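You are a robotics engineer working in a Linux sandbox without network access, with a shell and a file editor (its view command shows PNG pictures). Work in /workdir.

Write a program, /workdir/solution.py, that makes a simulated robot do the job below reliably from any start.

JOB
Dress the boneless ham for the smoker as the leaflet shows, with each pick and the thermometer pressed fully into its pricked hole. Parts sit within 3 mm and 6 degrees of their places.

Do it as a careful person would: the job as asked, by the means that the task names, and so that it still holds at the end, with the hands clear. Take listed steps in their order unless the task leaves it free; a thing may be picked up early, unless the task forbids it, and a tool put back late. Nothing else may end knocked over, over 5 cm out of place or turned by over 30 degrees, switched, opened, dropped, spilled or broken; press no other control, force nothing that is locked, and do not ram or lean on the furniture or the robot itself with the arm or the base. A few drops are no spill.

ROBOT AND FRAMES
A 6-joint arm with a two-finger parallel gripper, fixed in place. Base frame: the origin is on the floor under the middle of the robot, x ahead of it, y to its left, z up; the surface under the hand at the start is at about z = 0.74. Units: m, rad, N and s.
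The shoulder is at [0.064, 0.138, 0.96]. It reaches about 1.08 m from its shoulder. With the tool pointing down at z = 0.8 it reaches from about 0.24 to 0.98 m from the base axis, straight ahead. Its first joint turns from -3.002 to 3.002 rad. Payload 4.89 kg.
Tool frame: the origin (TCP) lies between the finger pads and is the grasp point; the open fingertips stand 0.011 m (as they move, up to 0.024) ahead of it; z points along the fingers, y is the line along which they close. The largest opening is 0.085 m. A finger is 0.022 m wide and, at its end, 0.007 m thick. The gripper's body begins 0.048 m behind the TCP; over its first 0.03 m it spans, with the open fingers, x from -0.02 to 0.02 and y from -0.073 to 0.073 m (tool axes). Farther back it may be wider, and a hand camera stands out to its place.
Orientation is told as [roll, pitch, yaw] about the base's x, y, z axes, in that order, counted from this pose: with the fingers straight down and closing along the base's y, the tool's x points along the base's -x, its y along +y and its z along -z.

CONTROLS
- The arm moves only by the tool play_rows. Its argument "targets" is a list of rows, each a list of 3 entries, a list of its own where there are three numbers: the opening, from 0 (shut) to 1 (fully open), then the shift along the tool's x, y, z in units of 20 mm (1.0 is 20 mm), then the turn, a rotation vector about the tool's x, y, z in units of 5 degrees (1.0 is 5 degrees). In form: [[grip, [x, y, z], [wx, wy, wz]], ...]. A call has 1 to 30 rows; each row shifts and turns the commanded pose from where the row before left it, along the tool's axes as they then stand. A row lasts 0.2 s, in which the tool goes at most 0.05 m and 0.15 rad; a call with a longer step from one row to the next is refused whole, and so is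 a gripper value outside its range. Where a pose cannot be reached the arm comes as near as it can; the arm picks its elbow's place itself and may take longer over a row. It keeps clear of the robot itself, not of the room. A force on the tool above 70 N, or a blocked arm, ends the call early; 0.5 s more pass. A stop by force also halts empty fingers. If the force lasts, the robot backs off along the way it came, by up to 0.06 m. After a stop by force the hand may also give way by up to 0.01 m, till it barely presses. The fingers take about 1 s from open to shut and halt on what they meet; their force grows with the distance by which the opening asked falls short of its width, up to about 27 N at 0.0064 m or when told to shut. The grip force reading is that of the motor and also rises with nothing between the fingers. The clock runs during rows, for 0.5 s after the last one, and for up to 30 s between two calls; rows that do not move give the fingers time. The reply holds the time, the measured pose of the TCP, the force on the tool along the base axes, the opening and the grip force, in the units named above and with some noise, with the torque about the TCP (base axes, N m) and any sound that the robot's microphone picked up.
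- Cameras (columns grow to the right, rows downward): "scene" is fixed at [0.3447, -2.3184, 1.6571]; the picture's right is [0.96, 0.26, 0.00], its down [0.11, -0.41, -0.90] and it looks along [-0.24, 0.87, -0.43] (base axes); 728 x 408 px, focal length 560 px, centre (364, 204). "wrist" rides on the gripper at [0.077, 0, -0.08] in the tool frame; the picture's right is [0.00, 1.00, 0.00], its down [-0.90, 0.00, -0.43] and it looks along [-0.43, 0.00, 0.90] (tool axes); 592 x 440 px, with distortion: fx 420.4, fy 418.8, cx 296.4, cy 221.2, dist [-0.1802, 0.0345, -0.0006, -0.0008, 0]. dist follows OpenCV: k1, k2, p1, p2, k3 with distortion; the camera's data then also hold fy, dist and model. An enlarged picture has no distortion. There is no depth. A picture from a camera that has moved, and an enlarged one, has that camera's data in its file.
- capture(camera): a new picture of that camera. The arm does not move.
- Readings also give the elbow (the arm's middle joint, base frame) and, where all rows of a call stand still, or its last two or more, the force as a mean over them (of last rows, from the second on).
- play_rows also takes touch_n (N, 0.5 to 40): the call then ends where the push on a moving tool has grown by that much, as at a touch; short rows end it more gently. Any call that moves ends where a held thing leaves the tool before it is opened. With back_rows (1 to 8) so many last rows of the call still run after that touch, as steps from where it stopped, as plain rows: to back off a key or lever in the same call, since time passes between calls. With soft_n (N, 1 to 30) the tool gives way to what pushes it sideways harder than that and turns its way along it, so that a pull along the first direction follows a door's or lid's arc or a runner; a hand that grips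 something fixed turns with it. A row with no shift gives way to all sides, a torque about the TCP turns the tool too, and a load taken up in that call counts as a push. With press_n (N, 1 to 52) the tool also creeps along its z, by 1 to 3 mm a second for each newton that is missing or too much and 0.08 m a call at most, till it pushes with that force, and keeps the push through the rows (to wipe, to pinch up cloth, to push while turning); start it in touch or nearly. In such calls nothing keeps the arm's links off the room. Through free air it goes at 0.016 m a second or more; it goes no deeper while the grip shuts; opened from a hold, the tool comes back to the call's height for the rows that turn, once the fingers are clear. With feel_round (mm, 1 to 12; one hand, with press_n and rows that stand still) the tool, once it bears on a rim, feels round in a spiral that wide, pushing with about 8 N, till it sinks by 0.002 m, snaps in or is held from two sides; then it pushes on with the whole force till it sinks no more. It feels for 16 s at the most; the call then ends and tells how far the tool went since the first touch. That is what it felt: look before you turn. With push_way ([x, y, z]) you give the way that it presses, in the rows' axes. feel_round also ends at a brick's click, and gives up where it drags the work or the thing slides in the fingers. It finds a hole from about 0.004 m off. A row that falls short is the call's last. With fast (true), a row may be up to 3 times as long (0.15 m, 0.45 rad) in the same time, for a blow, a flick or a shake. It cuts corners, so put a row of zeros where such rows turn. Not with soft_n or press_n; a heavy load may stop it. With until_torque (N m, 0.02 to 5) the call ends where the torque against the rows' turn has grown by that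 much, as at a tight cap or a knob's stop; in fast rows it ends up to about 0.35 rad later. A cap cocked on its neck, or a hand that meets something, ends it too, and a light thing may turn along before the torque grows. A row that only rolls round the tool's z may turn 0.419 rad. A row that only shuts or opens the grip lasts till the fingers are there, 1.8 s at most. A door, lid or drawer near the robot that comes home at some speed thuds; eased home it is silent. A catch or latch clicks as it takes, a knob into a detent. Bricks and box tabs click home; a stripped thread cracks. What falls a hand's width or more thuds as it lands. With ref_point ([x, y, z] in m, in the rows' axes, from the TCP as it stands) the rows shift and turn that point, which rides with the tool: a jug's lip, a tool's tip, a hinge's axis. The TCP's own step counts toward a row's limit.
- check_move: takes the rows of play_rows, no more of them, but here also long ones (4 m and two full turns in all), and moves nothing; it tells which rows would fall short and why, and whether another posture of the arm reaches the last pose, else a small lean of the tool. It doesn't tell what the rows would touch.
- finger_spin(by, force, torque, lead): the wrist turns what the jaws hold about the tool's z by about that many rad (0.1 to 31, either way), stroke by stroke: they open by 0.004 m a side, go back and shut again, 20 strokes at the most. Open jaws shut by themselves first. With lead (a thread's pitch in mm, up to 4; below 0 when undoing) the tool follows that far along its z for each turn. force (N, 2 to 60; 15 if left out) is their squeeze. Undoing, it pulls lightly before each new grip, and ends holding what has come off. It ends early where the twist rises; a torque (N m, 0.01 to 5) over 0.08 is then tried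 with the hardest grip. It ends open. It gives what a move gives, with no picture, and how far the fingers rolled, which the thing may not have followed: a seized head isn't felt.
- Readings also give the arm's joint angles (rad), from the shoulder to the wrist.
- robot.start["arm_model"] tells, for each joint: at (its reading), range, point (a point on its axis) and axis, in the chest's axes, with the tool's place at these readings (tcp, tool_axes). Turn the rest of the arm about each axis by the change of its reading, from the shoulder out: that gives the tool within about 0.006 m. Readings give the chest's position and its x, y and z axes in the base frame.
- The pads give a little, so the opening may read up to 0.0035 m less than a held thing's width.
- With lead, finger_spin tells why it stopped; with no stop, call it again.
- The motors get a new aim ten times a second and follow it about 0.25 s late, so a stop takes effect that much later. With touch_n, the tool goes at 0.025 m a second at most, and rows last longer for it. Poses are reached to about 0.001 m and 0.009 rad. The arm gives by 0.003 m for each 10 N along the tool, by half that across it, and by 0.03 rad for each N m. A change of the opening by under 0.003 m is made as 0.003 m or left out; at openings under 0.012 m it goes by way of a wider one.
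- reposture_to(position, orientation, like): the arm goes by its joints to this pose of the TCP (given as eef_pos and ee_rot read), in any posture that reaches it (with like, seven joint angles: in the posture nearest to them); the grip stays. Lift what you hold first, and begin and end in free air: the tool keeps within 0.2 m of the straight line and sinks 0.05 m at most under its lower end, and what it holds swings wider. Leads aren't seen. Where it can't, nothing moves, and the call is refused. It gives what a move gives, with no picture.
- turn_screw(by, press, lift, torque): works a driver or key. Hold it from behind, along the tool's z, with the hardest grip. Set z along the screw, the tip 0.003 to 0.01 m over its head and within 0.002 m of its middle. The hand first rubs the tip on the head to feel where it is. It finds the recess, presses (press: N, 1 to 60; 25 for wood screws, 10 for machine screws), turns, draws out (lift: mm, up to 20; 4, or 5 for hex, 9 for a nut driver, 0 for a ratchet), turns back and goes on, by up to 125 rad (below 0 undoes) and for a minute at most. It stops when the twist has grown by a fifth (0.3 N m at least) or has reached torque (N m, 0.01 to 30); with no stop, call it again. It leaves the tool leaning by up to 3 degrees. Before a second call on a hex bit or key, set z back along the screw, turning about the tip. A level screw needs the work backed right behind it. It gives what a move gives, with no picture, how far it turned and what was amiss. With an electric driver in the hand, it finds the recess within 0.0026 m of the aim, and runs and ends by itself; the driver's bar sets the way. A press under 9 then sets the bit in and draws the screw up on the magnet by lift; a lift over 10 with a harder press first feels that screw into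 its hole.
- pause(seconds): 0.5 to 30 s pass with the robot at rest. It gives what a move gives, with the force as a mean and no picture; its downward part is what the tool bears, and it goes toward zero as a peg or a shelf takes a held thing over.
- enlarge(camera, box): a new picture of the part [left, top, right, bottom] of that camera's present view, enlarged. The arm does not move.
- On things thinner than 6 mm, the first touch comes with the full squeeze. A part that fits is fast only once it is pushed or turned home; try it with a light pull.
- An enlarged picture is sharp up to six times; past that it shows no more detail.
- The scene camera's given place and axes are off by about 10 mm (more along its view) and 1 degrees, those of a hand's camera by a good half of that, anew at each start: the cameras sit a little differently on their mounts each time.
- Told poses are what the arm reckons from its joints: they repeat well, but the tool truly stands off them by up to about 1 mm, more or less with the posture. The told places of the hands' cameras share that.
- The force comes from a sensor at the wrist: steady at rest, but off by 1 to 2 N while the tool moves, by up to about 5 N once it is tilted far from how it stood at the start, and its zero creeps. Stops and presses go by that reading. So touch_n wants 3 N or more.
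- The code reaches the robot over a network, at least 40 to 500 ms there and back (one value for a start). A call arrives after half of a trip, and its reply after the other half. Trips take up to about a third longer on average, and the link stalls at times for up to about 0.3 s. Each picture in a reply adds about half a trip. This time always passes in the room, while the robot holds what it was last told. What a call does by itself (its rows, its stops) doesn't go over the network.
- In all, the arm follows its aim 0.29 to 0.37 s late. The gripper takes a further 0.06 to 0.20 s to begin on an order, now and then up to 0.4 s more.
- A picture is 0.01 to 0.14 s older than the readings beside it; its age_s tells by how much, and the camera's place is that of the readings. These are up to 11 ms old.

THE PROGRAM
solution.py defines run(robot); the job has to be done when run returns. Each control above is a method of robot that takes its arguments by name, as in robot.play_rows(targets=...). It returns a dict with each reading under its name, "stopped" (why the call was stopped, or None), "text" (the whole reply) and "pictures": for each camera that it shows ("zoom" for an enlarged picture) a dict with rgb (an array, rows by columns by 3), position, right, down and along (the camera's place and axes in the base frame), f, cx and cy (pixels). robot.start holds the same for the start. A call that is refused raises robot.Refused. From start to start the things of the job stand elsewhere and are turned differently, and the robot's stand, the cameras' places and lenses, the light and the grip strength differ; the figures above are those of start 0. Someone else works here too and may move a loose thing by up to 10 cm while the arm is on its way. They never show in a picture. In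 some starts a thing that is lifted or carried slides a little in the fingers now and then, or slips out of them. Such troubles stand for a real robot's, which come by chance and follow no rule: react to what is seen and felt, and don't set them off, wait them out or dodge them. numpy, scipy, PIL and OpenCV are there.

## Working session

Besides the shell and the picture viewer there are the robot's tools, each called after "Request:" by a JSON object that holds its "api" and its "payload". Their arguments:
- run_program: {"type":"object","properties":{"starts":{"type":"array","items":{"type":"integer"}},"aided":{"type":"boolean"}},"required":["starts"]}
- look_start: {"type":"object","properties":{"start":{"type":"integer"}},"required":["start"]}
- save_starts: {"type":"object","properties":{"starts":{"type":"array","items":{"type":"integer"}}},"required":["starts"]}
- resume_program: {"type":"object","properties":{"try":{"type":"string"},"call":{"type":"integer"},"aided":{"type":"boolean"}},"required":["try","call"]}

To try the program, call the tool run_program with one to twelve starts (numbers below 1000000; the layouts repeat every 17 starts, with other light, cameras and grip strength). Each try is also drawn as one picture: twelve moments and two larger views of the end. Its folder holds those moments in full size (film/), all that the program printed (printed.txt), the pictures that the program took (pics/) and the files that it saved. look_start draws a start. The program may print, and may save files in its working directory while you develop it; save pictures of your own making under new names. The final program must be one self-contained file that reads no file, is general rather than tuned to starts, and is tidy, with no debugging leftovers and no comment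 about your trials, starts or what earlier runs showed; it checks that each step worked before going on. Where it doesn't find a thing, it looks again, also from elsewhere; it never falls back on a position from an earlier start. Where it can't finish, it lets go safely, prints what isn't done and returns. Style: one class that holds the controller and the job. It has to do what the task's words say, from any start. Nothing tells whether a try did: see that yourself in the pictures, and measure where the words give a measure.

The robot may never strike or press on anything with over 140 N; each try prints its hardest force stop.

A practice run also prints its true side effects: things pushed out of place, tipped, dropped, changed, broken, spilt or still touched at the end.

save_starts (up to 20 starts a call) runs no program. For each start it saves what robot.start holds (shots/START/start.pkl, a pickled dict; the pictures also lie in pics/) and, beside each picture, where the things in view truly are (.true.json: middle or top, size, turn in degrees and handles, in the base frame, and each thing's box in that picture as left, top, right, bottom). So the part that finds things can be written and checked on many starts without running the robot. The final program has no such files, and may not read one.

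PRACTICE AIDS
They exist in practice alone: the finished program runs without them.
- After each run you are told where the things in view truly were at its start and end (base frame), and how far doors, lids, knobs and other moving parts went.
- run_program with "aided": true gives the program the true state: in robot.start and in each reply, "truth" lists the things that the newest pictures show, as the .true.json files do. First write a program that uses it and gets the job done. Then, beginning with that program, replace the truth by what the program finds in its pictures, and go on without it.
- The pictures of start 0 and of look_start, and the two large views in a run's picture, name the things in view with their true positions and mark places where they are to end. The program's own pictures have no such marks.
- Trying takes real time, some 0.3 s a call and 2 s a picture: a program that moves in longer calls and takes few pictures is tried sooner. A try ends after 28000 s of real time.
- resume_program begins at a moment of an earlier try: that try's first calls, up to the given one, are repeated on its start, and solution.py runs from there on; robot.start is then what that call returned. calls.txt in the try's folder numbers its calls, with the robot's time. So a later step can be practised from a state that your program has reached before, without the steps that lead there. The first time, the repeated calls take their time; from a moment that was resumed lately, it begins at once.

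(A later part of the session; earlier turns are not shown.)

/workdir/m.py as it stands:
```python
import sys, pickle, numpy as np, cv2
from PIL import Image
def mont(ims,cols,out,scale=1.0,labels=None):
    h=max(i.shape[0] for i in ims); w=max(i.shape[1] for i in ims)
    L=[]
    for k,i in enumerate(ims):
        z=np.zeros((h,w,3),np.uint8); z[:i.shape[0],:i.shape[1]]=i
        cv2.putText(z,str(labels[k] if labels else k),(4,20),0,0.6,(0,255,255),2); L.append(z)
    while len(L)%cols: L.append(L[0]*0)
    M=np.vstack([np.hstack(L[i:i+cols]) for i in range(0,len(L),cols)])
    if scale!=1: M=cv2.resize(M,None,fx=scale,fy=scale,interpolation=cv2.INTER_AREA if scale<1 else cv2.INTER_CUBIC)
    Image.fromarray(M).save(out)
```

```bash
cd /workdir; cat src/20_see.py; cat t1.py; cat t2.py
```

```text
    # ---------------------------------------------------------------- pictures

    def make_view(self, picture):
        view = Record(rgb=picture["rgb"].astype(np.float32), told_at=np.array(picture["position"]),
                      told_axes=Rotation.from_matrix(
                          np.array([picture[k] for k in ("right", "down", "along")]).T).as_matrix(),
                      focal=np.array([picture["f"], picture.get("fy", picture["f"])]),
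                      centre=np.array([picture["cx"], picture["cy"]]) - 0.5,
                      dist=np.array(picture.get("dist", np.zeros(5))),
                      read_at=self.at, read_axes=self.axes, opening=self.opening, depth=None)
        self.place_view(view)
        return view

    def place_view(self, view):
        """Works out where the camera and the tool truly were for a picture."""
        told_at = view.told_at - self.told_shift
        view.at = told_at + view.told_axes @ self.mount[:3]
        view.axes = view.told_axes @ turn(self.mount[3:])
        view.tool_axes = view.told_axes @ self.lens_axes.T
        view.tool_at = told_at - view.tool_axes @ LENS

    @staticmethod
    def project(view, points):
        local = (points - view.at) @ view.axes
        depth = np.maximum(local[..., 2], 1e-3)
        x, y = np.clip(local[..., 0] / depth, -1.5, 1.5), np.clip(local[..., 1] / depth, -1.5, 1.5)
        k1, k2, p1, p2, _ = view.dist
        r2 = x * x + y * y
        gain = 1 + r2 * (k1 + k2 * r2)
        bent = np.stack([x * gain + 2 * p1 * x * y + p2 * (r2 + 2 * x * x),
                         y * gain + 2 * p2 * x * y + p1 * (r2 + 2 * y * y)], -1)
        return bent * view.focal + view.centre, depth

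    @staticmethod
    def rays(view, pixels):
        """Rays through pixels, scaled to a depth of one."""
        lens = np.array([[view.focal[0], 0, view.centre[0]], [0, view.focal[1], view.centre[1]], [0, 0, 1]])
        flat = cv2.undistortPointsIter(np.array(pixels, float).reshape(-1, 1, 2), lens, view.dist,
                                       None, None, (3, 15, 1e-6)).reshape(-1, 2)
        return np.c_[flat, np.ones(len(flat))] @ view.axes.T

    def on_level(self, view, pixels, height):
        rays = self.rays(view, pixels)
        return view.at + rays * ((height - view.at[2]) / np.minimum(rays[:, 2], -0.05))[:, None]

    @staticmethod
    def pick_up_pixels(image, pixels, outside=0.0):
        flat = pixels.reshape(-1, 2).astype(np.float32)
        padded = np.vstack([flat, np.zeros((-len(flat) % 512 or 512, 2), np.float32)]).reshape(-1, 512, 2)
        values = cv2.remap(image, padded, None, cv2.INTER_LINEAR, borderValue=(outside,) * 4)
        return values.reshape(-1, *image.shape[2:])[:len(flat)].reshape(pixels.shape[:-1] + image.shape[2:])

    def sample(self, view, image, points):
        return self.pick_up_pixels(image, self.project(view, points)[0])

    def visible(self, view, points):
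        """Which points are in the picture and hidden by neither the hand nor the fixed things."""
        pixels, depth = self.project(view, points)
        return depth < self.pick_up_pixels(view.depth, pixels) + 4 * MM

    def prepare(self, view):
        """Adds the expected depth and the colour maps, taken against the colour of the wood."""
        rows, columns = view.rgb.shape[:2]
        grid = np.stack(np.meshgrid(np.arange(columns // 3) * 3 + 1, np.arange(rows // 3) * 3 + 1), -1)
        rays = self.rays(view, grid).astype(np.float32)
        local, eye = rays @ view.tool_axes.astype(np.float32), (view.at - view.tool_at) @ view.tool_axes
        hand = np.min([ray_entry(p, eye, local) for p in self.hand_model(view.opening).planes[:9]], 0)
        hits = np.array([ray_entry(planes, view.at, rays) for planes in self.solids.values()])

        def spread(values, reach):
            small = cv2.erode(values.reshape(grid.shape[:2]).astype(np.float32), np.ones((reach, reach)))
            return cv2.resize(small, (columns, rows), interpolation=cv2.INTER_NEAREST)

        view.depth = np.minimum(spread(np.minimum(hits.min(0), 3), 1), spread(np.minimum(hand, 3), 3))
        view.clear = spread(np.isinf(hand), 7)
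        behind = np.array(list(self.solids))[hits.argmin(0)]
        view.off_leaflet = spread(behind != "leaflet", 5)
        view.off_ham = spread(behind != "ham", 3)
        smooth = cv2.GaussianBlur(view.rgb, (0, 0), 0.8)
        logs = np.log(smooth + 5)
        tint = logs[..., 1:] - logs[..., :1]
        if self.wood is None:
            self.wood = np.median(tint[(spread(behind == "board", 5) * view.clear) > 0], 0)
        green, blue = np.moveaxis(tint - self.wood, -1, 0)
        lit = np.clip(smooth[..., 0] / 40 - 0.2, 0, 1) * view.clear

        def ramp(values, low, high):
            return np.clip((values - low) / (high - low), 0, 1)

        view.pale = green
        view.maps = {"cherry": ramp(green, -0.55, -0.95) * lit,
                     "kumquat": ramp(blue, -0.35, -0.65) * ramp(green, -0.6, -0.45) * ramp(green, 0.06, -0.02)
                     * ramp(blue - 2 * green, -0.05, -0.25) * lit,
                     "ring": ramp(green, 0.03, 0.11) * ramp(blue - 2 * green, -0.15, -0.35) * lit,
                     "thermometer": ramp(blue, 0.15, 0.55) * ramp(green, -0.02, 0.08) * lit}
        share = np.exp(self.wood).astype(np.float32)
        view.edges = np.dstack([smooth.mean(2), 3.5 * (smooth[..., 1] - share[0] * smooth[..., 0]),
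                                1.5 * (smooth[..., 2] - share[1] * smooth[..., 0])])
        return view

    # ---------------------------------------------------------------- finding the fixed things

    def find_marks(self, view):
        """Pixels of dark holes with a white rim."""
        red, blue = (cv2.GaussianBlur(view.rgb[..., k], (0, 0), 0.6) for k in (0, 2))
        pit = cv2.GaussianBlur(red, (0, 0), 4) - cv2.GaussianBlur(red, (0, 0), 1.5)
        spots = np.argwhere((pit == cv2.dilate(pit, np.ones((9, 9)))) & (pit > 8))[:, ::-1]
        angle = np.linspace(0, 2 * np.pi, 12, endpoint=False)
        circle = np.c_[np.cos(angle), np.sin(angle)]
        sizes = np.array([2.4, 3, 3.8, 4.8, 6, 7.5, 9.5])
        rims = spots[:, None, None] + sizes[:, None, None] * circle
        rim = np.sort(self.pick_up_pixels(blue, rims), -1)[..., 1]
        beyond = np.median(self.pick_up_pixels(blue, 2 * rims - spots[:, None, None], 255), -1)
        contrast = rim - np.maximum(beyond, blue[spots[:, 1], spots[:, 0]][:, None])
        marks = []
        for spot, by_size in zip(spots.astype(float), contrast):
            if by_size.max() < 16:
                continue
            size = sizes[by_size.argmax()]
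            patch = box_corners([np.linspace(-size, size, 15)] * 2)
            patch = patch[np.linalg.norm(patch, axis=1) <= size]
            for _ in range(4):
                values = self.pick_up_pixels(red, spot + patch)
                weight = np.maximum(0.35 * values.min() + 0.65 * np.percentile(values, 80) - values, 0) + 1e-6
                spot = spot + weight @ patch / weight.sum()
            marks.append(spot)
        return np.reshape(marks, (-1, 2))

    def find_ham(self, view):
        """Matches the pattern of holes in a picture; sets the ham's rough place if it is there."""
        marks = self.find_marks(view)[:40]
        if len(marks) < 7:
            return False
        spots = self.on_level(view, marks, TABLE_HEIGHT + HAM_TOP)
        flat, pattern = spots[:, 0] + 1j * spots[:, 1], HAM_HOLES[:, 0] + 1j * HAM_HOLES[:, 1]
        best = (2.6, None, None)
        for middle, other in itertools.permutations(flat, 2):
            spin = (other - middle) / pattern[1]
            if 0.88 < abs(spin) < 1.12:
                misses = np.abs(middle + spin * pattern[:, None] - flat).min(1)
                cost = np.minimum(misses / (15 * MM), 1).sum()
                best = min(best, (cost, middle, spin), key=lambda entry: entry[0])
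        _, middle, spin = best
        if middle is None:
            return False
        yaw = np.angle(spin if (spin * 1j / middle).real > 0 else -spin)
        self.ham = Record(at=np.array([middle.real, middle.imag, TABLE_HEIGHT + HAM_TOP]), yaw=yaw)
        self.holes = self.ham.at + HAM_HOLES @ turn(UP * yaw).T
        return True

    def match_holes(self, view):
        """Pairs the marks in a picture with the ham's holes: (hole numbers, pixels)."""
        marks = self.find_marks(view)
        if len(marks) < 3:
            return np.zeros(0, int), marks[:0]
        apart = self.on_level(view, marks, self.ham.at[2])[None] - self.holes[:, None]
        shifts = [s for s in apart.reshape(-1, 3) if np.linalg.norm(s) < 40 * MM] or [np.zeros(3)]
        misses = min((np.linalg.norm(apart - s, axis=-1) for s in shifts),
                     key=lambda m: np.minimum(m.min(1), 12 * MM).sum())
        numbers = np.flatnonzero(misses.min(1) < 12 * MM)
        return numbers, marks[misses.argmin(1)[numbers]]

    def calibrate(self, views):
        """Finds the camera's true mount and the ham's holes from several pictures of them."""
        self.lens_axes = Rotation.from_matrix([v.read_axes.T @ v.told_axes for v in views]).mean().as_matrix()
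        self.told_shift = np.mean([v.told_at - v.read_at - v.read_axes @ LENS for v in views], 0)
        matches = [self.match_holes(view) for view in views]
        if sum(len(numbers) >= 5 for numbers, _ in matches) < 4:
            return False

        def misses(x):
            self.mount = x[:6]
            self.ham = Record(at=x[6:9], yaw=x[9])
            self.holes = self.ham.at + (HAM_HOLES + x[10:].reshape(-1, 3)) @ turn(UP * x[9]).T
            result = [x[:6] * 15, x[10:] * 500]
            for view, (numbers, pixels) in zip(views, matches):
                self.place_view(view)
                result.append((self.project(view, self.holes[numbers])[0] - pixels).ravel())
            return np.concatenate(result)

        start = np.r_[self.mount, self.ham.at, self.ham.yaw, np.zeros(HAM_HOLES.size)]
        fit = least_squares(misses, start, loss="soft_l1", f_scale=0.4, x_scale=MM)
        self.table = fit.x[8] - HAM_TOP
        return np.median(np.abs(misses(fit.x)[6 + HAM_HOLES.size:])) < 0.4

    def placed(self, pose, points):
        """Points given in the axes of a thing on the table, for one or many poses (x, y, yaw)."""
        x, y, yaw = np.moveaxis(np.asarray(pose)[..., None, :], -1, 0)
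        cos, sin = np.cos(yaw), np.sin(yaw)
        return np.stack([x + cos * points[:, 0] - sin * points[:, 1], y + sin * points[:, 0] + cos * points[:, 1],
                         self.table + points[:, 2] + 0 * x], -1)

    def find_board(self, views):
        """Finds the board by the dark holes in its racks."""
        pits = []
        for view in views:
            red = np.log(view.rgb[..., 0] + 10)
            pit = cv2.morphologyEx(cv2.GaussianBlur(red, (0, 0), 0.7), cv2.MORPH_BLACKHAT, np.ones((9, 9)))
            pits.append([cv2.GaussianBlur(np.minimum(pit, 0.8), (0, 0), blur) for blur in (2.5, 1)])

        def score(poses, sharp):
            points = self.placed(poses, RACK_HOLES)
            return np.sqrt(sum(self.sample(v, pit[sharp], points) for v, pit in zip(views, pits))).mean(-1)

        rough = max((climb(lambda poses: score(poses, 0), [*self.ham.at[:2], self.ham.yaw + flip],
                           [12 * MM, 12 * MM, 1.5 * DEG], self.rng, 3000) for flip in (0, np.pi)),
                    key=lambda result: result[1])[0]
        self.board, quality = climb(lambda poses: score(poses, 1), rough, [MM, MM, 0.2 * DEG], self.rng)
        return quality

    def find_leaflet(self, views):
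        """Finds the standing leaflet by the white margins at its foot and sides."""
        whites = []
        for view in views:
            logs = np.log(cv2.GaussianBlur(view.rgb, (0, 0), 1.2) + 5)
            white = np.clip((logs[..., 2] - logs[..., 0] + 0.65) / 0.3, 0, 1) * np.clip(logs[..., 2] - 3.6, 0, 1)
            whites.append(white.astype(np.float32))

        def border(inset):
            foot = [[x, inset] for x in np.linspace(-0.19, 0.19, 14)]
            sides = [[side * (LEAFLET[0] / 2 - inset), y] for side in (1, -1) for y in np.linspace(0.02, 0.12, 6)]
            x, up = np.array(foot + sides).T
            return np.c_[x, up * np.cos(LEAFLET[2]), up * np.sin(LEAFLET[2])]

        def score(poses, inset):
            inner, outer = self.placed(poses, border(inset)), self.placed(poses, border(-inset))
            return sum(np.maximum(self.sample(v, white, inner) - self.pick_up_pixels(
                white, self.project(v, outer)[0], 1.0), 0) for v, white in zip(views, whites)).mean(-1)

        start = [*(self.ham.at + 0.19 * heading(self.ham.yaw + np.pi / 2))[:2], self.ham.yaw]
        rough, _ = climb(lambda poses: score(poses, 8 * MM), start, [0.05, 0.05, 7 * DEG], self.rng, 5000)
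        self.leaflet, quality = climb(lambda poses: score(poses, 2 * MM), rough, [4 * MM, 4 * MM, DEG], self.rng)
        return quality

    def model_fixed_things(self):
        angle = np.linspace(0, 2 * np.pi, 20, endpoint=False)
        oval = np.c_[np.cos(angle), np.sin(angle)]
        oval = np.sign(oval) * np.abs(oval) ** 0.77
        ham = np.vstack([np.c_[oval * size, np.full(len(oval), z)] for size, z in
                         [((122, 98), 10), ((133, 108), 57), ((127, 103), 88), ((114, 92), 102)]]) * MM
        width, length, lean = LEAFLET
        leaflet = np.array([[side * width / 2, y, z] for side in (1, -1) for y, z in
                            [(0, 0), (length * np.cos(lean), length * np.sin(lean)), (length * np.cos(lean), 0)]])
        corners = {"table": self.placed(self.board, box_corners([(-2, 2), (-2, 2), (-0.3, 0)])),
                   "ham": self.placed([*self.ham.at[:2], self.ham.yaw], ham),
                   "leaflet": self.placed(self.leaflet, leaflet)}
        for name, spans in zip(("board", "inner rack", "outer rack", "block"), BOARD_BOXES):
            corners[name] = self.placed(self.board, box_corners(spans))
        self.solids = {name: hull_planes(points) for name, points in corners.items()}

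    # ---------------------------------------------------------------- finding the parts

    def patch_score(self, views, kind, centres):
        """How much the pictures show the colour of a part's head round each centre, and not beyond."""
        inner, outer, hole = {"ring": (24, 43, 6), "cherry": (7.5, 16, None), "kumquat": (7, 19, None),
                              "thermometer": (4, 30, None)}[kind]
        angle = np.linspace(0, 2 * np.pi, 12, endpoint=False)[:, None]
        total, weight = np.zeros(len(centres)), np.zeros(len(centres))
        for view in views:
            one, two = (EX, EY) if hole else across(unit(centres.mean(0) - view.at))
            circle = (np.cos(angle) * one + np.sin(angle) * two) * MM
            shown = self.visible(view, centres[:, None] + inner * circle + 4 * MM * UP)
            inside = self.sample(view, view.maps[kind], centres[:, None] + inner * circle)
            beyond = self.sample(view, view.maps[kind], centres[:, None] + outer * circle).mean(1)
            if hole:
                beyond = beyond + 0.5 * self.sample(view, view.maps[kind], centres[:, None] + hole * circle).mean(1)
            total += (inside * shown).sum(1) / 12 - 0.7 * beyond * shown.mean(1)
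            weight += shown.mean(1)
        return total / (weight + 0.35)

    def find_heads(self, views, kind):
        """Likely centres of ring tops, fruit or dials, best first."""
        size = {"ring": 35, "thermometer": 8}.get(kind, 10) * MM
        heights = self.table + np.arange(6, 200, 2) * MM

        def score(centres):
            return self.patch_score(views, kind, centres) - self.unlikeliness(kind, centres)

        found = []
        for view in views:
            radius = size * view.focal[0] / (view.at[2] - self.table)
            blobs = cv2.GaussianBlur(view.maps[kind] * view.off_leaflet, (0, 0), radius * (0.75 if kind == "ring" else 0.5))
            peaks = np.argwhere((blobs == cv2.dilate(blobs, np.ones((int(radius) | 1,) * 2))) & (blobs > 0.2))
            for ray in self.rays(view, peaks[:, ::-1]) if len(peaks) else []:
                centres = view.at + ray * ((heights - view.at[2]) / min(ray[2], -0.05))[:, None]
                centres = centres[self.unlikeliness(kind, centres) < 1]
                if len(centres) and not any(np.linalg.norm(centres - at, axis=1).min() < size / 2 and value > 0.6
                                            for at, value in found):
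                    scores = score(centres)
                    if scores.max() > 0.15:
                        found.append(climb(score, centres[scores.argmax()], [size / 4] * 3, self.rng, 100, 4))
        heads = []
        for at, value in sorted(found, key=lambda entry: -entry[1]):
            if value > 0.3 and all(np.linalg.norm(at - other) > 1.6 * size for other, _ in heads):
                heads.append((at, value))
        return heads

    def all_holes(self):
        return np.vstack([self.holes, self.placed(self.board, RACK_HOLES)])

    def unlikeliness(self, kind, centres):
        """Zero for heads that rest on something or stand over a hole, one where none can be."""
        least, usual = {"ring": (8, 13), "thermometer": (5, 23)}.get(kind, (7, 12))
        local = (centres - [*self.board[:2], self.table]) @ turn(UP * self.board[2])
        gap = np.min([gap_to(planes, centres) for planes in self.solids.values()], 0) / MM
        floating = np.clip((gap - usual) * 0.015, 0, 0.4)
        if kind != "ring":
            floating *= np.linalg.norm(centres[:, None, :2] - self.all_holes()[:, :2], axis=-1).min(1) > 7 * MM
        possible = ((np.abs(local[:, 0]) < 0.7) & (local[:, 1] > -0.255) & (local[:, 1] < 0.3) & (gap > least)
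                    & (gap < usual + 60))
        return np.where(possible, floating, 1.0)

    def shaft_score(self, views, kind, centres, axes):
        """How well pale stripes in the pictures fit the knob and stick, or the dial, stem and probe."""
        stations = np.array([(along, radius) for form, low, high, radius, _ in SHAPES[kind] if form != "ball"
                             for along in np.arange(low + 3 * MM, high - 2 * MM, 4 * MM)])
        spine = centres[:, None] + stations[:, :1] * axes[:, None]
        total, weight = np.zeros(spine.shape[:2]), np.zeros(spine.shape[:2])
        for view in views:
            side = unit(np.cross(axes, centres - view.at))[:, None]
            shown = self.visible(view, spine)
            steps = [self.sample(view, view.pale, spine + way * side * stations[:, 1:] * 0.4)
                     - self.sample(view, view.pale, spine + way * side * (stations[:, 1:] + 2.5 * MM))
                     for way in (1, -1)]
            total += shown * np.clip((np.minimum(*steps) + 0.25 * sum(steps)) / 0.15, -0.5, 1)
            weight += shown
        return (total / (weight + 0.5)).mean(1)

    def fit_edges(self, views, part, reach=2.5 * MM, hold=None):
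        """Moves a part's model onto its edges in the pictures; notes the share that each piece shows."""
        start = Record(at=part.at, axis=part.axis)
        stiff = np.array([1 / (10 * MM)] * 3 + [1 / (15 * DEG)] * 2) if hold is None else None
        for span in np.r_[reach, reach, reach * 0.6, reach * 0.6, [1.0 * MM] * 3]:
            first, second = across(part.axis)
            rows, misses, weights, pieces = [], [], [], []
            for view in views:
                points, normals, piece = part_outline(part, view.at)
                shown = self.visible(view, points + span * normals) & self.visible(view, points - span * normals)
                if shown.sum() < 8:
                    continue
                points, normals, piece = points[shown], normals[shown], piece[shown]
                pixel = self.project(view, part.at)[1] / view.focal[0]
                width = max(span, 2 * pixel)
                offsets = np.arange(-int(width / pixel * 2) - 1, int(width / pixel * 2) + 2) * pixel / 2
                colours = self.sample(view, view.edges, points[:, None] + offsets[:, None] * normals[:, None])
                slope = np.linalg.norm(colours[:, 2:] - colours[:, :-2], axis=-1) / (colours[..., 0].mean(1, keepdims=True) + 25)
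                offsets = offsets[1:-1]
                peak = (slope[:, 1:-1] >= slope[:, :-2]) & (slope[:, 1:-1] >= slope[:, 2:])
                best = (peak * np.sqrt(slope[:, 1:-1]) * np.exp(-0.7 * (offsets[1:-1] / width) ** 2)).argmax(1) + 1
                before, top, after = (slope[np.arange(len(best)), best + k] for k in (-1, 0, 1))
                miss = offsets[best] + np.clip((after - before) / (4 * top - 2 * after - 2 * before + 1e-9), -1, 1) * pixel / 2
                lever = np.cross(points - part.at, normals)
                rows.append(np.c_[normals, lever @ first, lever @ second] / (pixel + 0.2 * MM))
                misses.append(miss / (pixel + 0.2 * MM))
                weights.append(np.clip(top / 0.06 - 0.3, 0, 1) * peak.any(1))
                pieces.append(piece)
            if not rows:
                part.shown, part.match = 0, np.zeros(len(SHAPES[part.kind]))
                return part
            rows, misses, weights, pieces = (np.concatenate(x) for x in (rows, misses, weights, pieces))
            back = np.cross(part.axis, start.axis)
            prior = np.diag(stiff ** 2) if hold is None else hold(first, second)
            pull = prior @ np.r_[start.at - part.at, back @ first, back @ second]
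            step = np.zeros(5)
            for scale in (span / MM * 1.2, span / MM * 0.7, span / MM * 0.5):
                trust = weights / (1 + ((misses - rows @ step) / scale) ** 2) ** 2
                step = np.linalg.solve(rows.T * trust @ rows + prior, rows.T * trust @ misses + pull)
            part.at, part.axis = part.at + step[:3], turn(step[3] * first + step[4] * second) @ part.axis
        good = weights * (np.abs(misses - rows @ step) < 0.8)
        part.shown = len(good)
        part.match = np.array([good[pieces == n].sum() / ((pieces == n).sum() + 3) for n in range(len(SHAPES[part.kind]))])
        part.quality = good.mean()
        return part

    def fit_part(self, views, kind, centre):
        """The pose of the part whose head is near this centre."""
        views = [view for view in views if self.visible(view, centre[None] + [[0, 0, 0.008], [0.02, 0, 0.008], [-0.02, 0, 0.008], [0, 0.02, 0.008], [0, -0.02, 0.008]]).any()]
        guesses = []
        if kind == "ring":
            guesses = [(centre - 6 * MM * UP, -UP)]
            guesses += [(centre - 6 * MM * UP, heading(self.board[2] + k * np.pi / 2, 72 * DEG)) for k in range(4)]
        else:
            yaw, dip = box_corners([np.arange(0, 360, 3) * DEG, np.arange(-27, 40, 6) * DEG]).T
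            scores = self.shaft_score(views, kind, np.tile(centre, (len(yaw), 1)), heading(yaw, dip))
            slack = (5 if kind == "thermometer" else 1) * MM
            for _ in range(3 if kind == "thermometer" else 2):
                best = scores.argmax()
                pose, _ = climb(lambda x: self.shaft_score(views, kind, x[:, :3], heading(x[:, 3], x[:, 4])),
                                [*centre, yaw[best], dip[best]], [slack] * 3 + [4 * DEG, 5 * DEG], self.rng,
                                500 if kind == "thermometer" else 150, 6 if kind == "thermometer" else 3)
                guesses.append((pose[:3] if kind == "thermometer" else centre, heading(*pose[3:])))
                scores[np.cos(yaw - yaw[best]) > 0.94] = -1
            for hole in self.all_holes():
                if np.linalg.norm((centre - hole)[:2]) < 6 * MM + 2 * slack and centre[2] > hole[2]:
                    guesses.append((np.r_[hole[:2], centre[2]], -UP))
        fits = [self.fit_edges(views, Record(kind=kind, at=at, axis=axis, quality=0.0)) for at, axis in guesses]
        for part in fits:
            part.merit = part.quality
            if kind != "ring":
                upright = part.axis[2] < -0.95
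                part.merit += 0.35 if upright else 0.5 * self.shaft_score(views, kind, part.at[None], part.axis[None])[0]
        return max(fits, key=lambda part: part.merit)
import sys,time,pickle
src=open('src/00_head.py').read()+open('src/20_see.py').read()+'''
    def hand_model(self, opening):
        return Record(planes=[hull_planes(b) for b in hand_blocks(opening)])
LEAFLET=(0.42,0.32,55*DEG)
'''
exec(src)
np.set_printoptions(precision=2,suppress=True,linewidth=200)
def setup(path,nc=5):
    L=pickle.load(open(path,'rb'))
    h=HamDresser(); h.mount=np.zeros(6); h.told_shift=np.zeros(3); h.lens_axes=np.eye(3); h.wood=None; h.rng=np.random.default_rng(0)
    V=[]
    for e in L:
        h.at,h.axes,h.opening=e['p'],e['R'],e.get('w') or 0.085; V.append(h.make_view(e['pic']))
    ok=h.find_ham(V[0]) or h.find_ham(V[1]); ok2=h.calibrate(V[:nc])
    for v in V: h.place_view(v)
    return h,L,V,(ok,ok2)
if __name__=='__main__':
  for s in [1,2,4,5,8,9,10,11,13,14]:
    t=time.time()
    h,L,V,ok=setup(f'runs/007_start{s}/log.pkl')
    Y=turn(UP*-45*DEG); ham=np.array([t['centre'] for t in L[0]['truth'] if t['name']=='boneless ham'][0])
    tr=np.round(Y.T@ham*[1,1,0]/0.05-[0.5,0.64,0])*0.05+[0.025,0.032,0.842]
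    qb=h.find_board(V[5:13]); ql=h.find_leaflet(V[5:13])
    lf=[t for e in L for t in e['truth'] if 'leaflet' in t['name']][0]
    print(s,ok,h.mount*1000,(h.ham.at-Y@tr)*1000,round(h.ham.yaw/DEG,2),'board',round(qb,2),(Y.T@(np.r_[h.board[:2],0]-h.ham.at))[:2]*1000,round(h.board[2]/DEG,2),'leaf',round(ql,2),(turn(UP*h.leaflet[2]).T@(np.r_[h.leaflet[:2],0]-lf['centre']))[:2]*1000,round(h.leaflet[2]/DEG-lf['yaw'],1),round(time.time()-t,1))
from t1 import *
from m import mont
def draw(h,view,parts,scale=1):
    im=cv2.resize(view.rgb.astype(np.uint8),None,fx=scale,fy=scale,interpolation=cv2.INTER_CUBIC)
    for p in parts:
        P,_,_=part_outline(p,view.at); P=P[h.visible(view,P)] if len(P) else P
        for u in (h.project(view,P)[0]+0.5)*scale:
            if 0<=u[0]<im.shape[1] and 0<=u[1]<im.shape[0]: im[int(u[1]),int(u[0])]=(0,255,255)
    return im
def full(s):
    h,L,V,ok=setup(f'runs/007_start{s}/log.pkl',13)
    qb=h.find_board(V[5:13]); ql=h.find_leaflet(V[5:13]); h.model_fixed_things()
    for v in [V[9]]+V: h.prepare(v)
    T={tuple(t['centre']):t for e in L for t in e['truth'] if any(k in t['name'] for k in SHAPES) and t['centre'][2]>0.7}
    return h,L,V,list(T.values())
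MID={'ring':0,'cherry':10,'kumquat':10,'thermometer':47}
if __name__=='__main__':
  for s in [int(a) for a in sys.argv[1:]] or [1,2,4,5,8,9,10,11,13,14]:
    t=time.time(); h,L,V,T=full(s); t1=time.time()
    out=f'{s} yaw {h.ham.yaw/DEG:.2f} {h.board[2]/DEG:.2f} | '
    parts=[]
    for kind in SHAPES:
        heads=h.find_heads(V[5:13],kind); out+=f' {kind[0].upper()}:'
        for at,sc in heads[:5]:
            p=h.fit_part(V[5:13],kind,at); parts.append(p)
            c=p.at+p.axis*MID[kind]*MM
            tt=min([t for t in T if kind in t['name']],key=lambda t:np.linalg.norm(t['centre']-c))
            if abs(np.arccos(-p.axis[2])/DEG-tt['tilt'])>4 or np.linalg.norm(c-tt['centre'])>0.003 or kind[0]=='t': out+=f'[{sc:.1f} m{p.merit:.2f} e{np.linalg.norm(c-tt["centre"])*1000:.1f} t{np.arccos(-p.axis[2])/DEG-tt["tilt"]:.0f}] '
    print(out,round(t1-t,1),round(time.time()-t1,1))
    pickle.dump(parts,open(f'tmp/parts{s}.pkl','wb'))
```

View /workdir/start0/pics/000_scene.png

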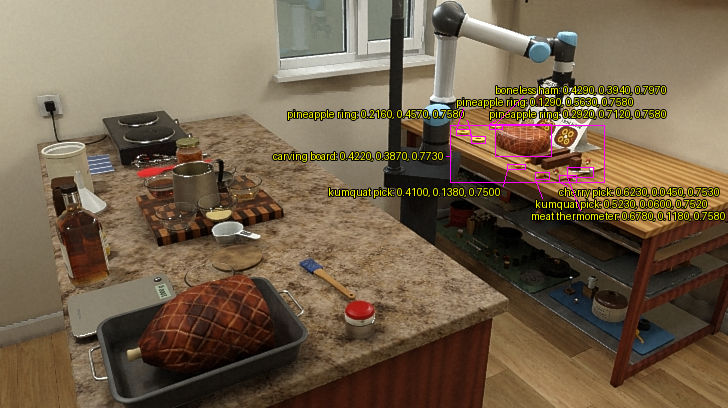

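```bash
cd /workdir; cat m.py; export OMP_NUM_THREADS=1; python -c "
import pickle,numpy as np
from m import mont
ims=[];lab=[]
for s in [1,2,4,5,8,9]:
    L=pickle.load(open(f'runs/007_start{s}/log.pkl','rb'))
    ims.append(L[0]['pic']['rgb']); lab.append(str(s))
mont(ims,3,'tmp/a.png',1,lab)
"; ls runs | head -50
```

```text
import sys, pickle, numpy as np, cv2
from PIL import Image
def mont(ims,cols,out,scale=1.0,labels=None):
    h=max(i.shape[0] for i in ims); w=max(i.shape[1] for i in ims)
    L=[]
    for k,i in enumerate(ims):
        z=np.zeros((h,w,3),np.uint8); z[:i.shape[0],:i.shape[1]]=i
        cv2.putText(z,str(labels[k] if labels else k),(4,20),0,0.6,(0,255,255),2); L.append(z)
    while len(L)%cols: L.append(L[0]*0)
    M=np.vstack([np.hstack(L[i:i+cols]) for i in range(0,len(L),cols)])
    if scale!=1: M=cv2.resize(M,None,fx=scale,fy=scale,interpolation=cv2.INTER_AREA if scale<1 else cv2.INTER_CUBIC)
    Image.fromarray(M).save(out)
002_start1
003_start0
004_start0
004_start2
004_start3
004_start7
005_start6
006_start0
007_start1
007_start10
007_start11
007_start13
007_start14
007_start2
007_start4
007_start5
007_start8
007_start9
```

View /workdir/tmp/a.png

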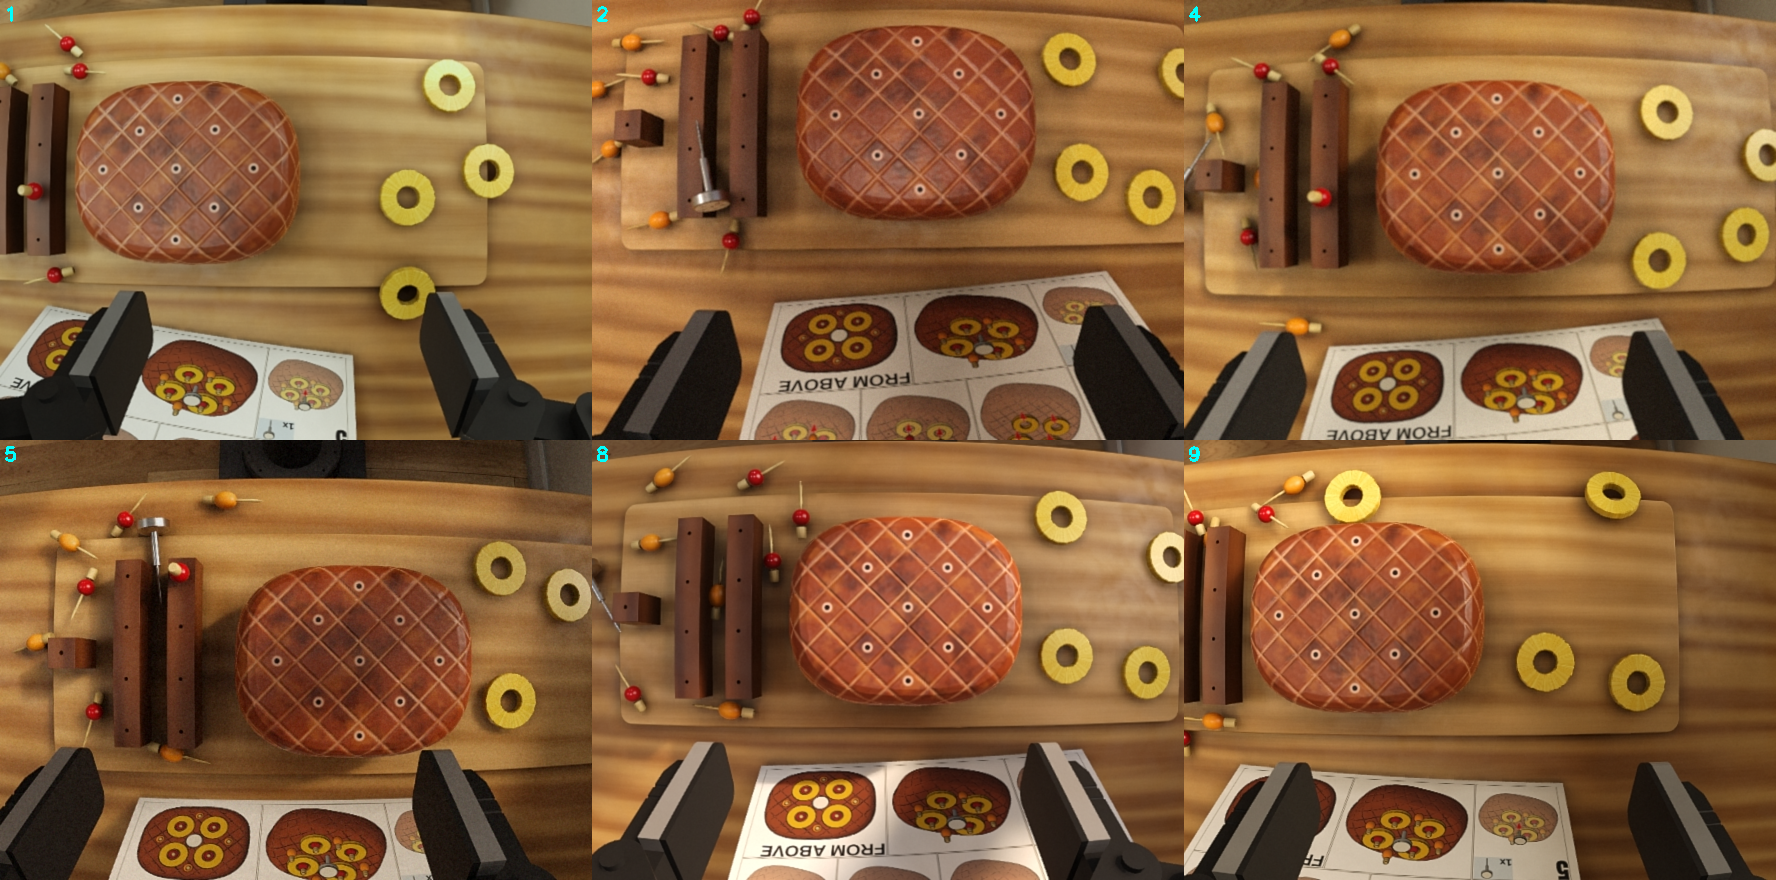

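```bash
cd /workdir; export OMP_NUM_THREADS=1; python -c "
import pickle,numpy as np
S=pickle.load(open('shots/1/start.pkl','rb'))
print(S.keys()); 
import pprint; pprint.pprint(S['arm_model']); print(S['chest position'],S['chest axes'],S['joint angles'],S['eef_pos'],S['elbow'] if 'elbow' in S else None)
L=pickle.load(open('runs/007_start1/log.pkl','rb'))
pprint.pprint(L[0]['truth'][:6])
"; cat solution.py | tail -40
```

```text
dict_keys(['stopped', 'text', 'time_s', 'eef_pos', 'ee_rot', 'ft_force', 'wrist_torque', 'grip_width', 'finger_force', 'joint angles', 'elbow', 'chest position', 'chest axes', 'pictures', 'arm_model'])
{'at': [0.19565, -0.2241, 0.0, 1.92039, 1.69733, 1.57149, 0.1946],
 'axis': [[0.0, 0.0, 1.0],
          [-0.1943, 0.9809, 0.0],
          [0.0, 0.0, 0.0],
          [-0.1943, 0.9809, 0.0],
          [0.1943, -0.9809, 0.0],
          [-0.9809, -0.1943, -0.0009],
          [0.001, -0.0004, -1.0]],
 'point': [[0.06, 0.0, 0.0],
           [0.0332, 0.1354, 0.0],
           [0.0332, 0.1354, 0.0],
           [-0.034, -0.0115, 0.4144],
           [0.3475, 0.0641, 0.3653],
           [0.3228, 0.1887, 0.3653],
           [0.421, 0.2081, 0.2654]],
 'range': [[-2.96706, 2.96706],
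           [-1.65806, 1.95477],
           [0.0, 0.0],
           [0.03491, 2.86234],
           [-1.15192, 4.76475],
           [-2.96706, 2.96706],
           [-3.05433, 3.05433]],
 'slides': [False, False, False, False, False, False, False],
 'tcp': [0.4212, 0.208, 0.1233],
 'tool_axes': [[-1.0, -0.001, -0.001],
               [-0.001, 1.0, -0.0004],
               [0.001, -0.0004, -1.0]]}
[0.0001, 0.0001, 0.9601] [[1.0, 0.0, 0.0], [0.0, 1.0, 0.0], [0.0, 0.0, 1.0]] [0.195, -0.223, 0.0, 1.92, 1.696, 1.571, 0.194] [0.4212, 0.2081, 1.0834] [-0.0339, -0.0109, 1.374]
[{'centre': [0.414, 0.619, 0.756],
  'foot_top_z': [0.737, 0.774],
  'name': 'pineapple ring',
  'size': [0.068, 0.07, 0.012],
  'tilt': 17,
  'yaw': 66.0},
 {'centre': [0.329, 0.531, 0.758],
  'foot_top_z': [0.752, 0.764],
  'name': 'pineapple ring',
  'size': [0.068, 0.07, 0.012],
  'tilt': 0,
  'yaw': 140.0},
 {'centre': [0.226, 0.583, 0.758],
  'foot_top_z': [0.752, 0.764],
  'name': 'pineapple ring',
  'size': [0.068, 0.07, 0.012],
  'tilt': 0,
  'yaw': -82.0},
 {'centre': [0.184, 0.468, 0.758],
  'foot_top_z': [0.752, 0.764],
  'name': 'pineapple ring',
  'size': [0.068, 0.07, 0.012],
  'tilt': 0,
  'yaw': 103.0},
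 {'centre': [0.5, 0.046, 0.752],
  'foot_top_z': [0.732, 0.773],
  'name': 'cherry pick',
  'size': [0.022, 0.021, 0.072],
  'tilt': 101,
  'yaw': -144.0},
 {'centre': [0.506, 0.117, 0.764],
  'foot_top_z': [0.747, 0.782],
  'name': 'cherry pick',
  'size': [0.022, 0.021, 0.072],
  'tilt': 101,
  'yaw': 35.0}]
        for i in range(n):
            rows.append([s.grip,list(Rc.T@d/0.02),list(rv/n/np.radians(5))]); Rc=Rc@rot(rv/n)
        for i in range(0,n,30):
            s.take(s.r.play_rows(targets=rows[i:i+30],**kw))
        return s.o
    def look(s,cam,yaw,pitch=25.4,roll=0):
        R=Rz(np.radians(yaw))@Ry(np.radians(pitch))@Rx(np.radians(roll))@R0
        s.go(np.array(cam)-R@np.array([0.077,0,-0.08]),R)
        return s.shot()
    def shot(s,box=None):
        s.take(s.r.pause(seconds=0.5))
        o=s.r.capture(camera='wrist') if box is None else s.r.enlarge(camera='wrist',box=box)
        pic=list(o['pictures'].values())[0]
        if not hasattr(s,'log'): s.log=[]
        s.log.append(dict(pic=pic,p=s.p.copy(),R=s.R.copy(),truth=o.get('truth'),q=s.o.get('joint angles'),w=s.o.get('grip_width')))
        return o
    def save(s): pickle.dump(s.log,open('log.pkl','wb'))
def run(robot):
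    b=B(robot)
    o=b.look([0.45,0.45,1.27],45)
    ham=np.array([t['centre'] for t in o['truth'] if t['name']=='boneless ham'][0]); ham[2]=0
    Y=Rz(np.radians(-45))
    P=lambda u,v,z: ham+Y@np.array([u,v,z])
    b.look(P(0,0.03,1.08),45)
    b.look(P(0.04,-0.02,1.08),135,10)
    b.look(P(-0.04,-0.02,1.08),-45,10)
    b.look(P(0.0,-0.16,1.05),45,-20)
    for u,v in [(-0.28,-0.04),(-0.28,0.13),(0.10,0.13),(0.10,-0.04),(0.2275,-0.04),(0.2275,0.13),(0.42,0.13),(0.42,-0.04)]:
        b.look(P(u,v,1.17),45)
    seen={}
    for e in b.log:
        for t in e['truth']: seen[tuple(t['centre'])]=t
    th=[t for t in seen.values() if 'thermo' in t['name']]
    pk=sorted([t for t in seen.values() if 'pick' in t['name']],key=lambda t:np.linalg.norm(np.array(t['centre'])-P(0.22,0,0.76)))
    rg=sorted([t for t in seen.values() if 'ring' in t['name']],key=lambda t:-t['tilt'])
    for t in th[:1]+pk[:1]+rg[:1]:
        c=np.array(t['centre'])
        b.look(c+Y@[0,0.04,0.27],45)
        b.look(c+Y@[0,-0.10,0.23],45,-5)
    b.save()
```

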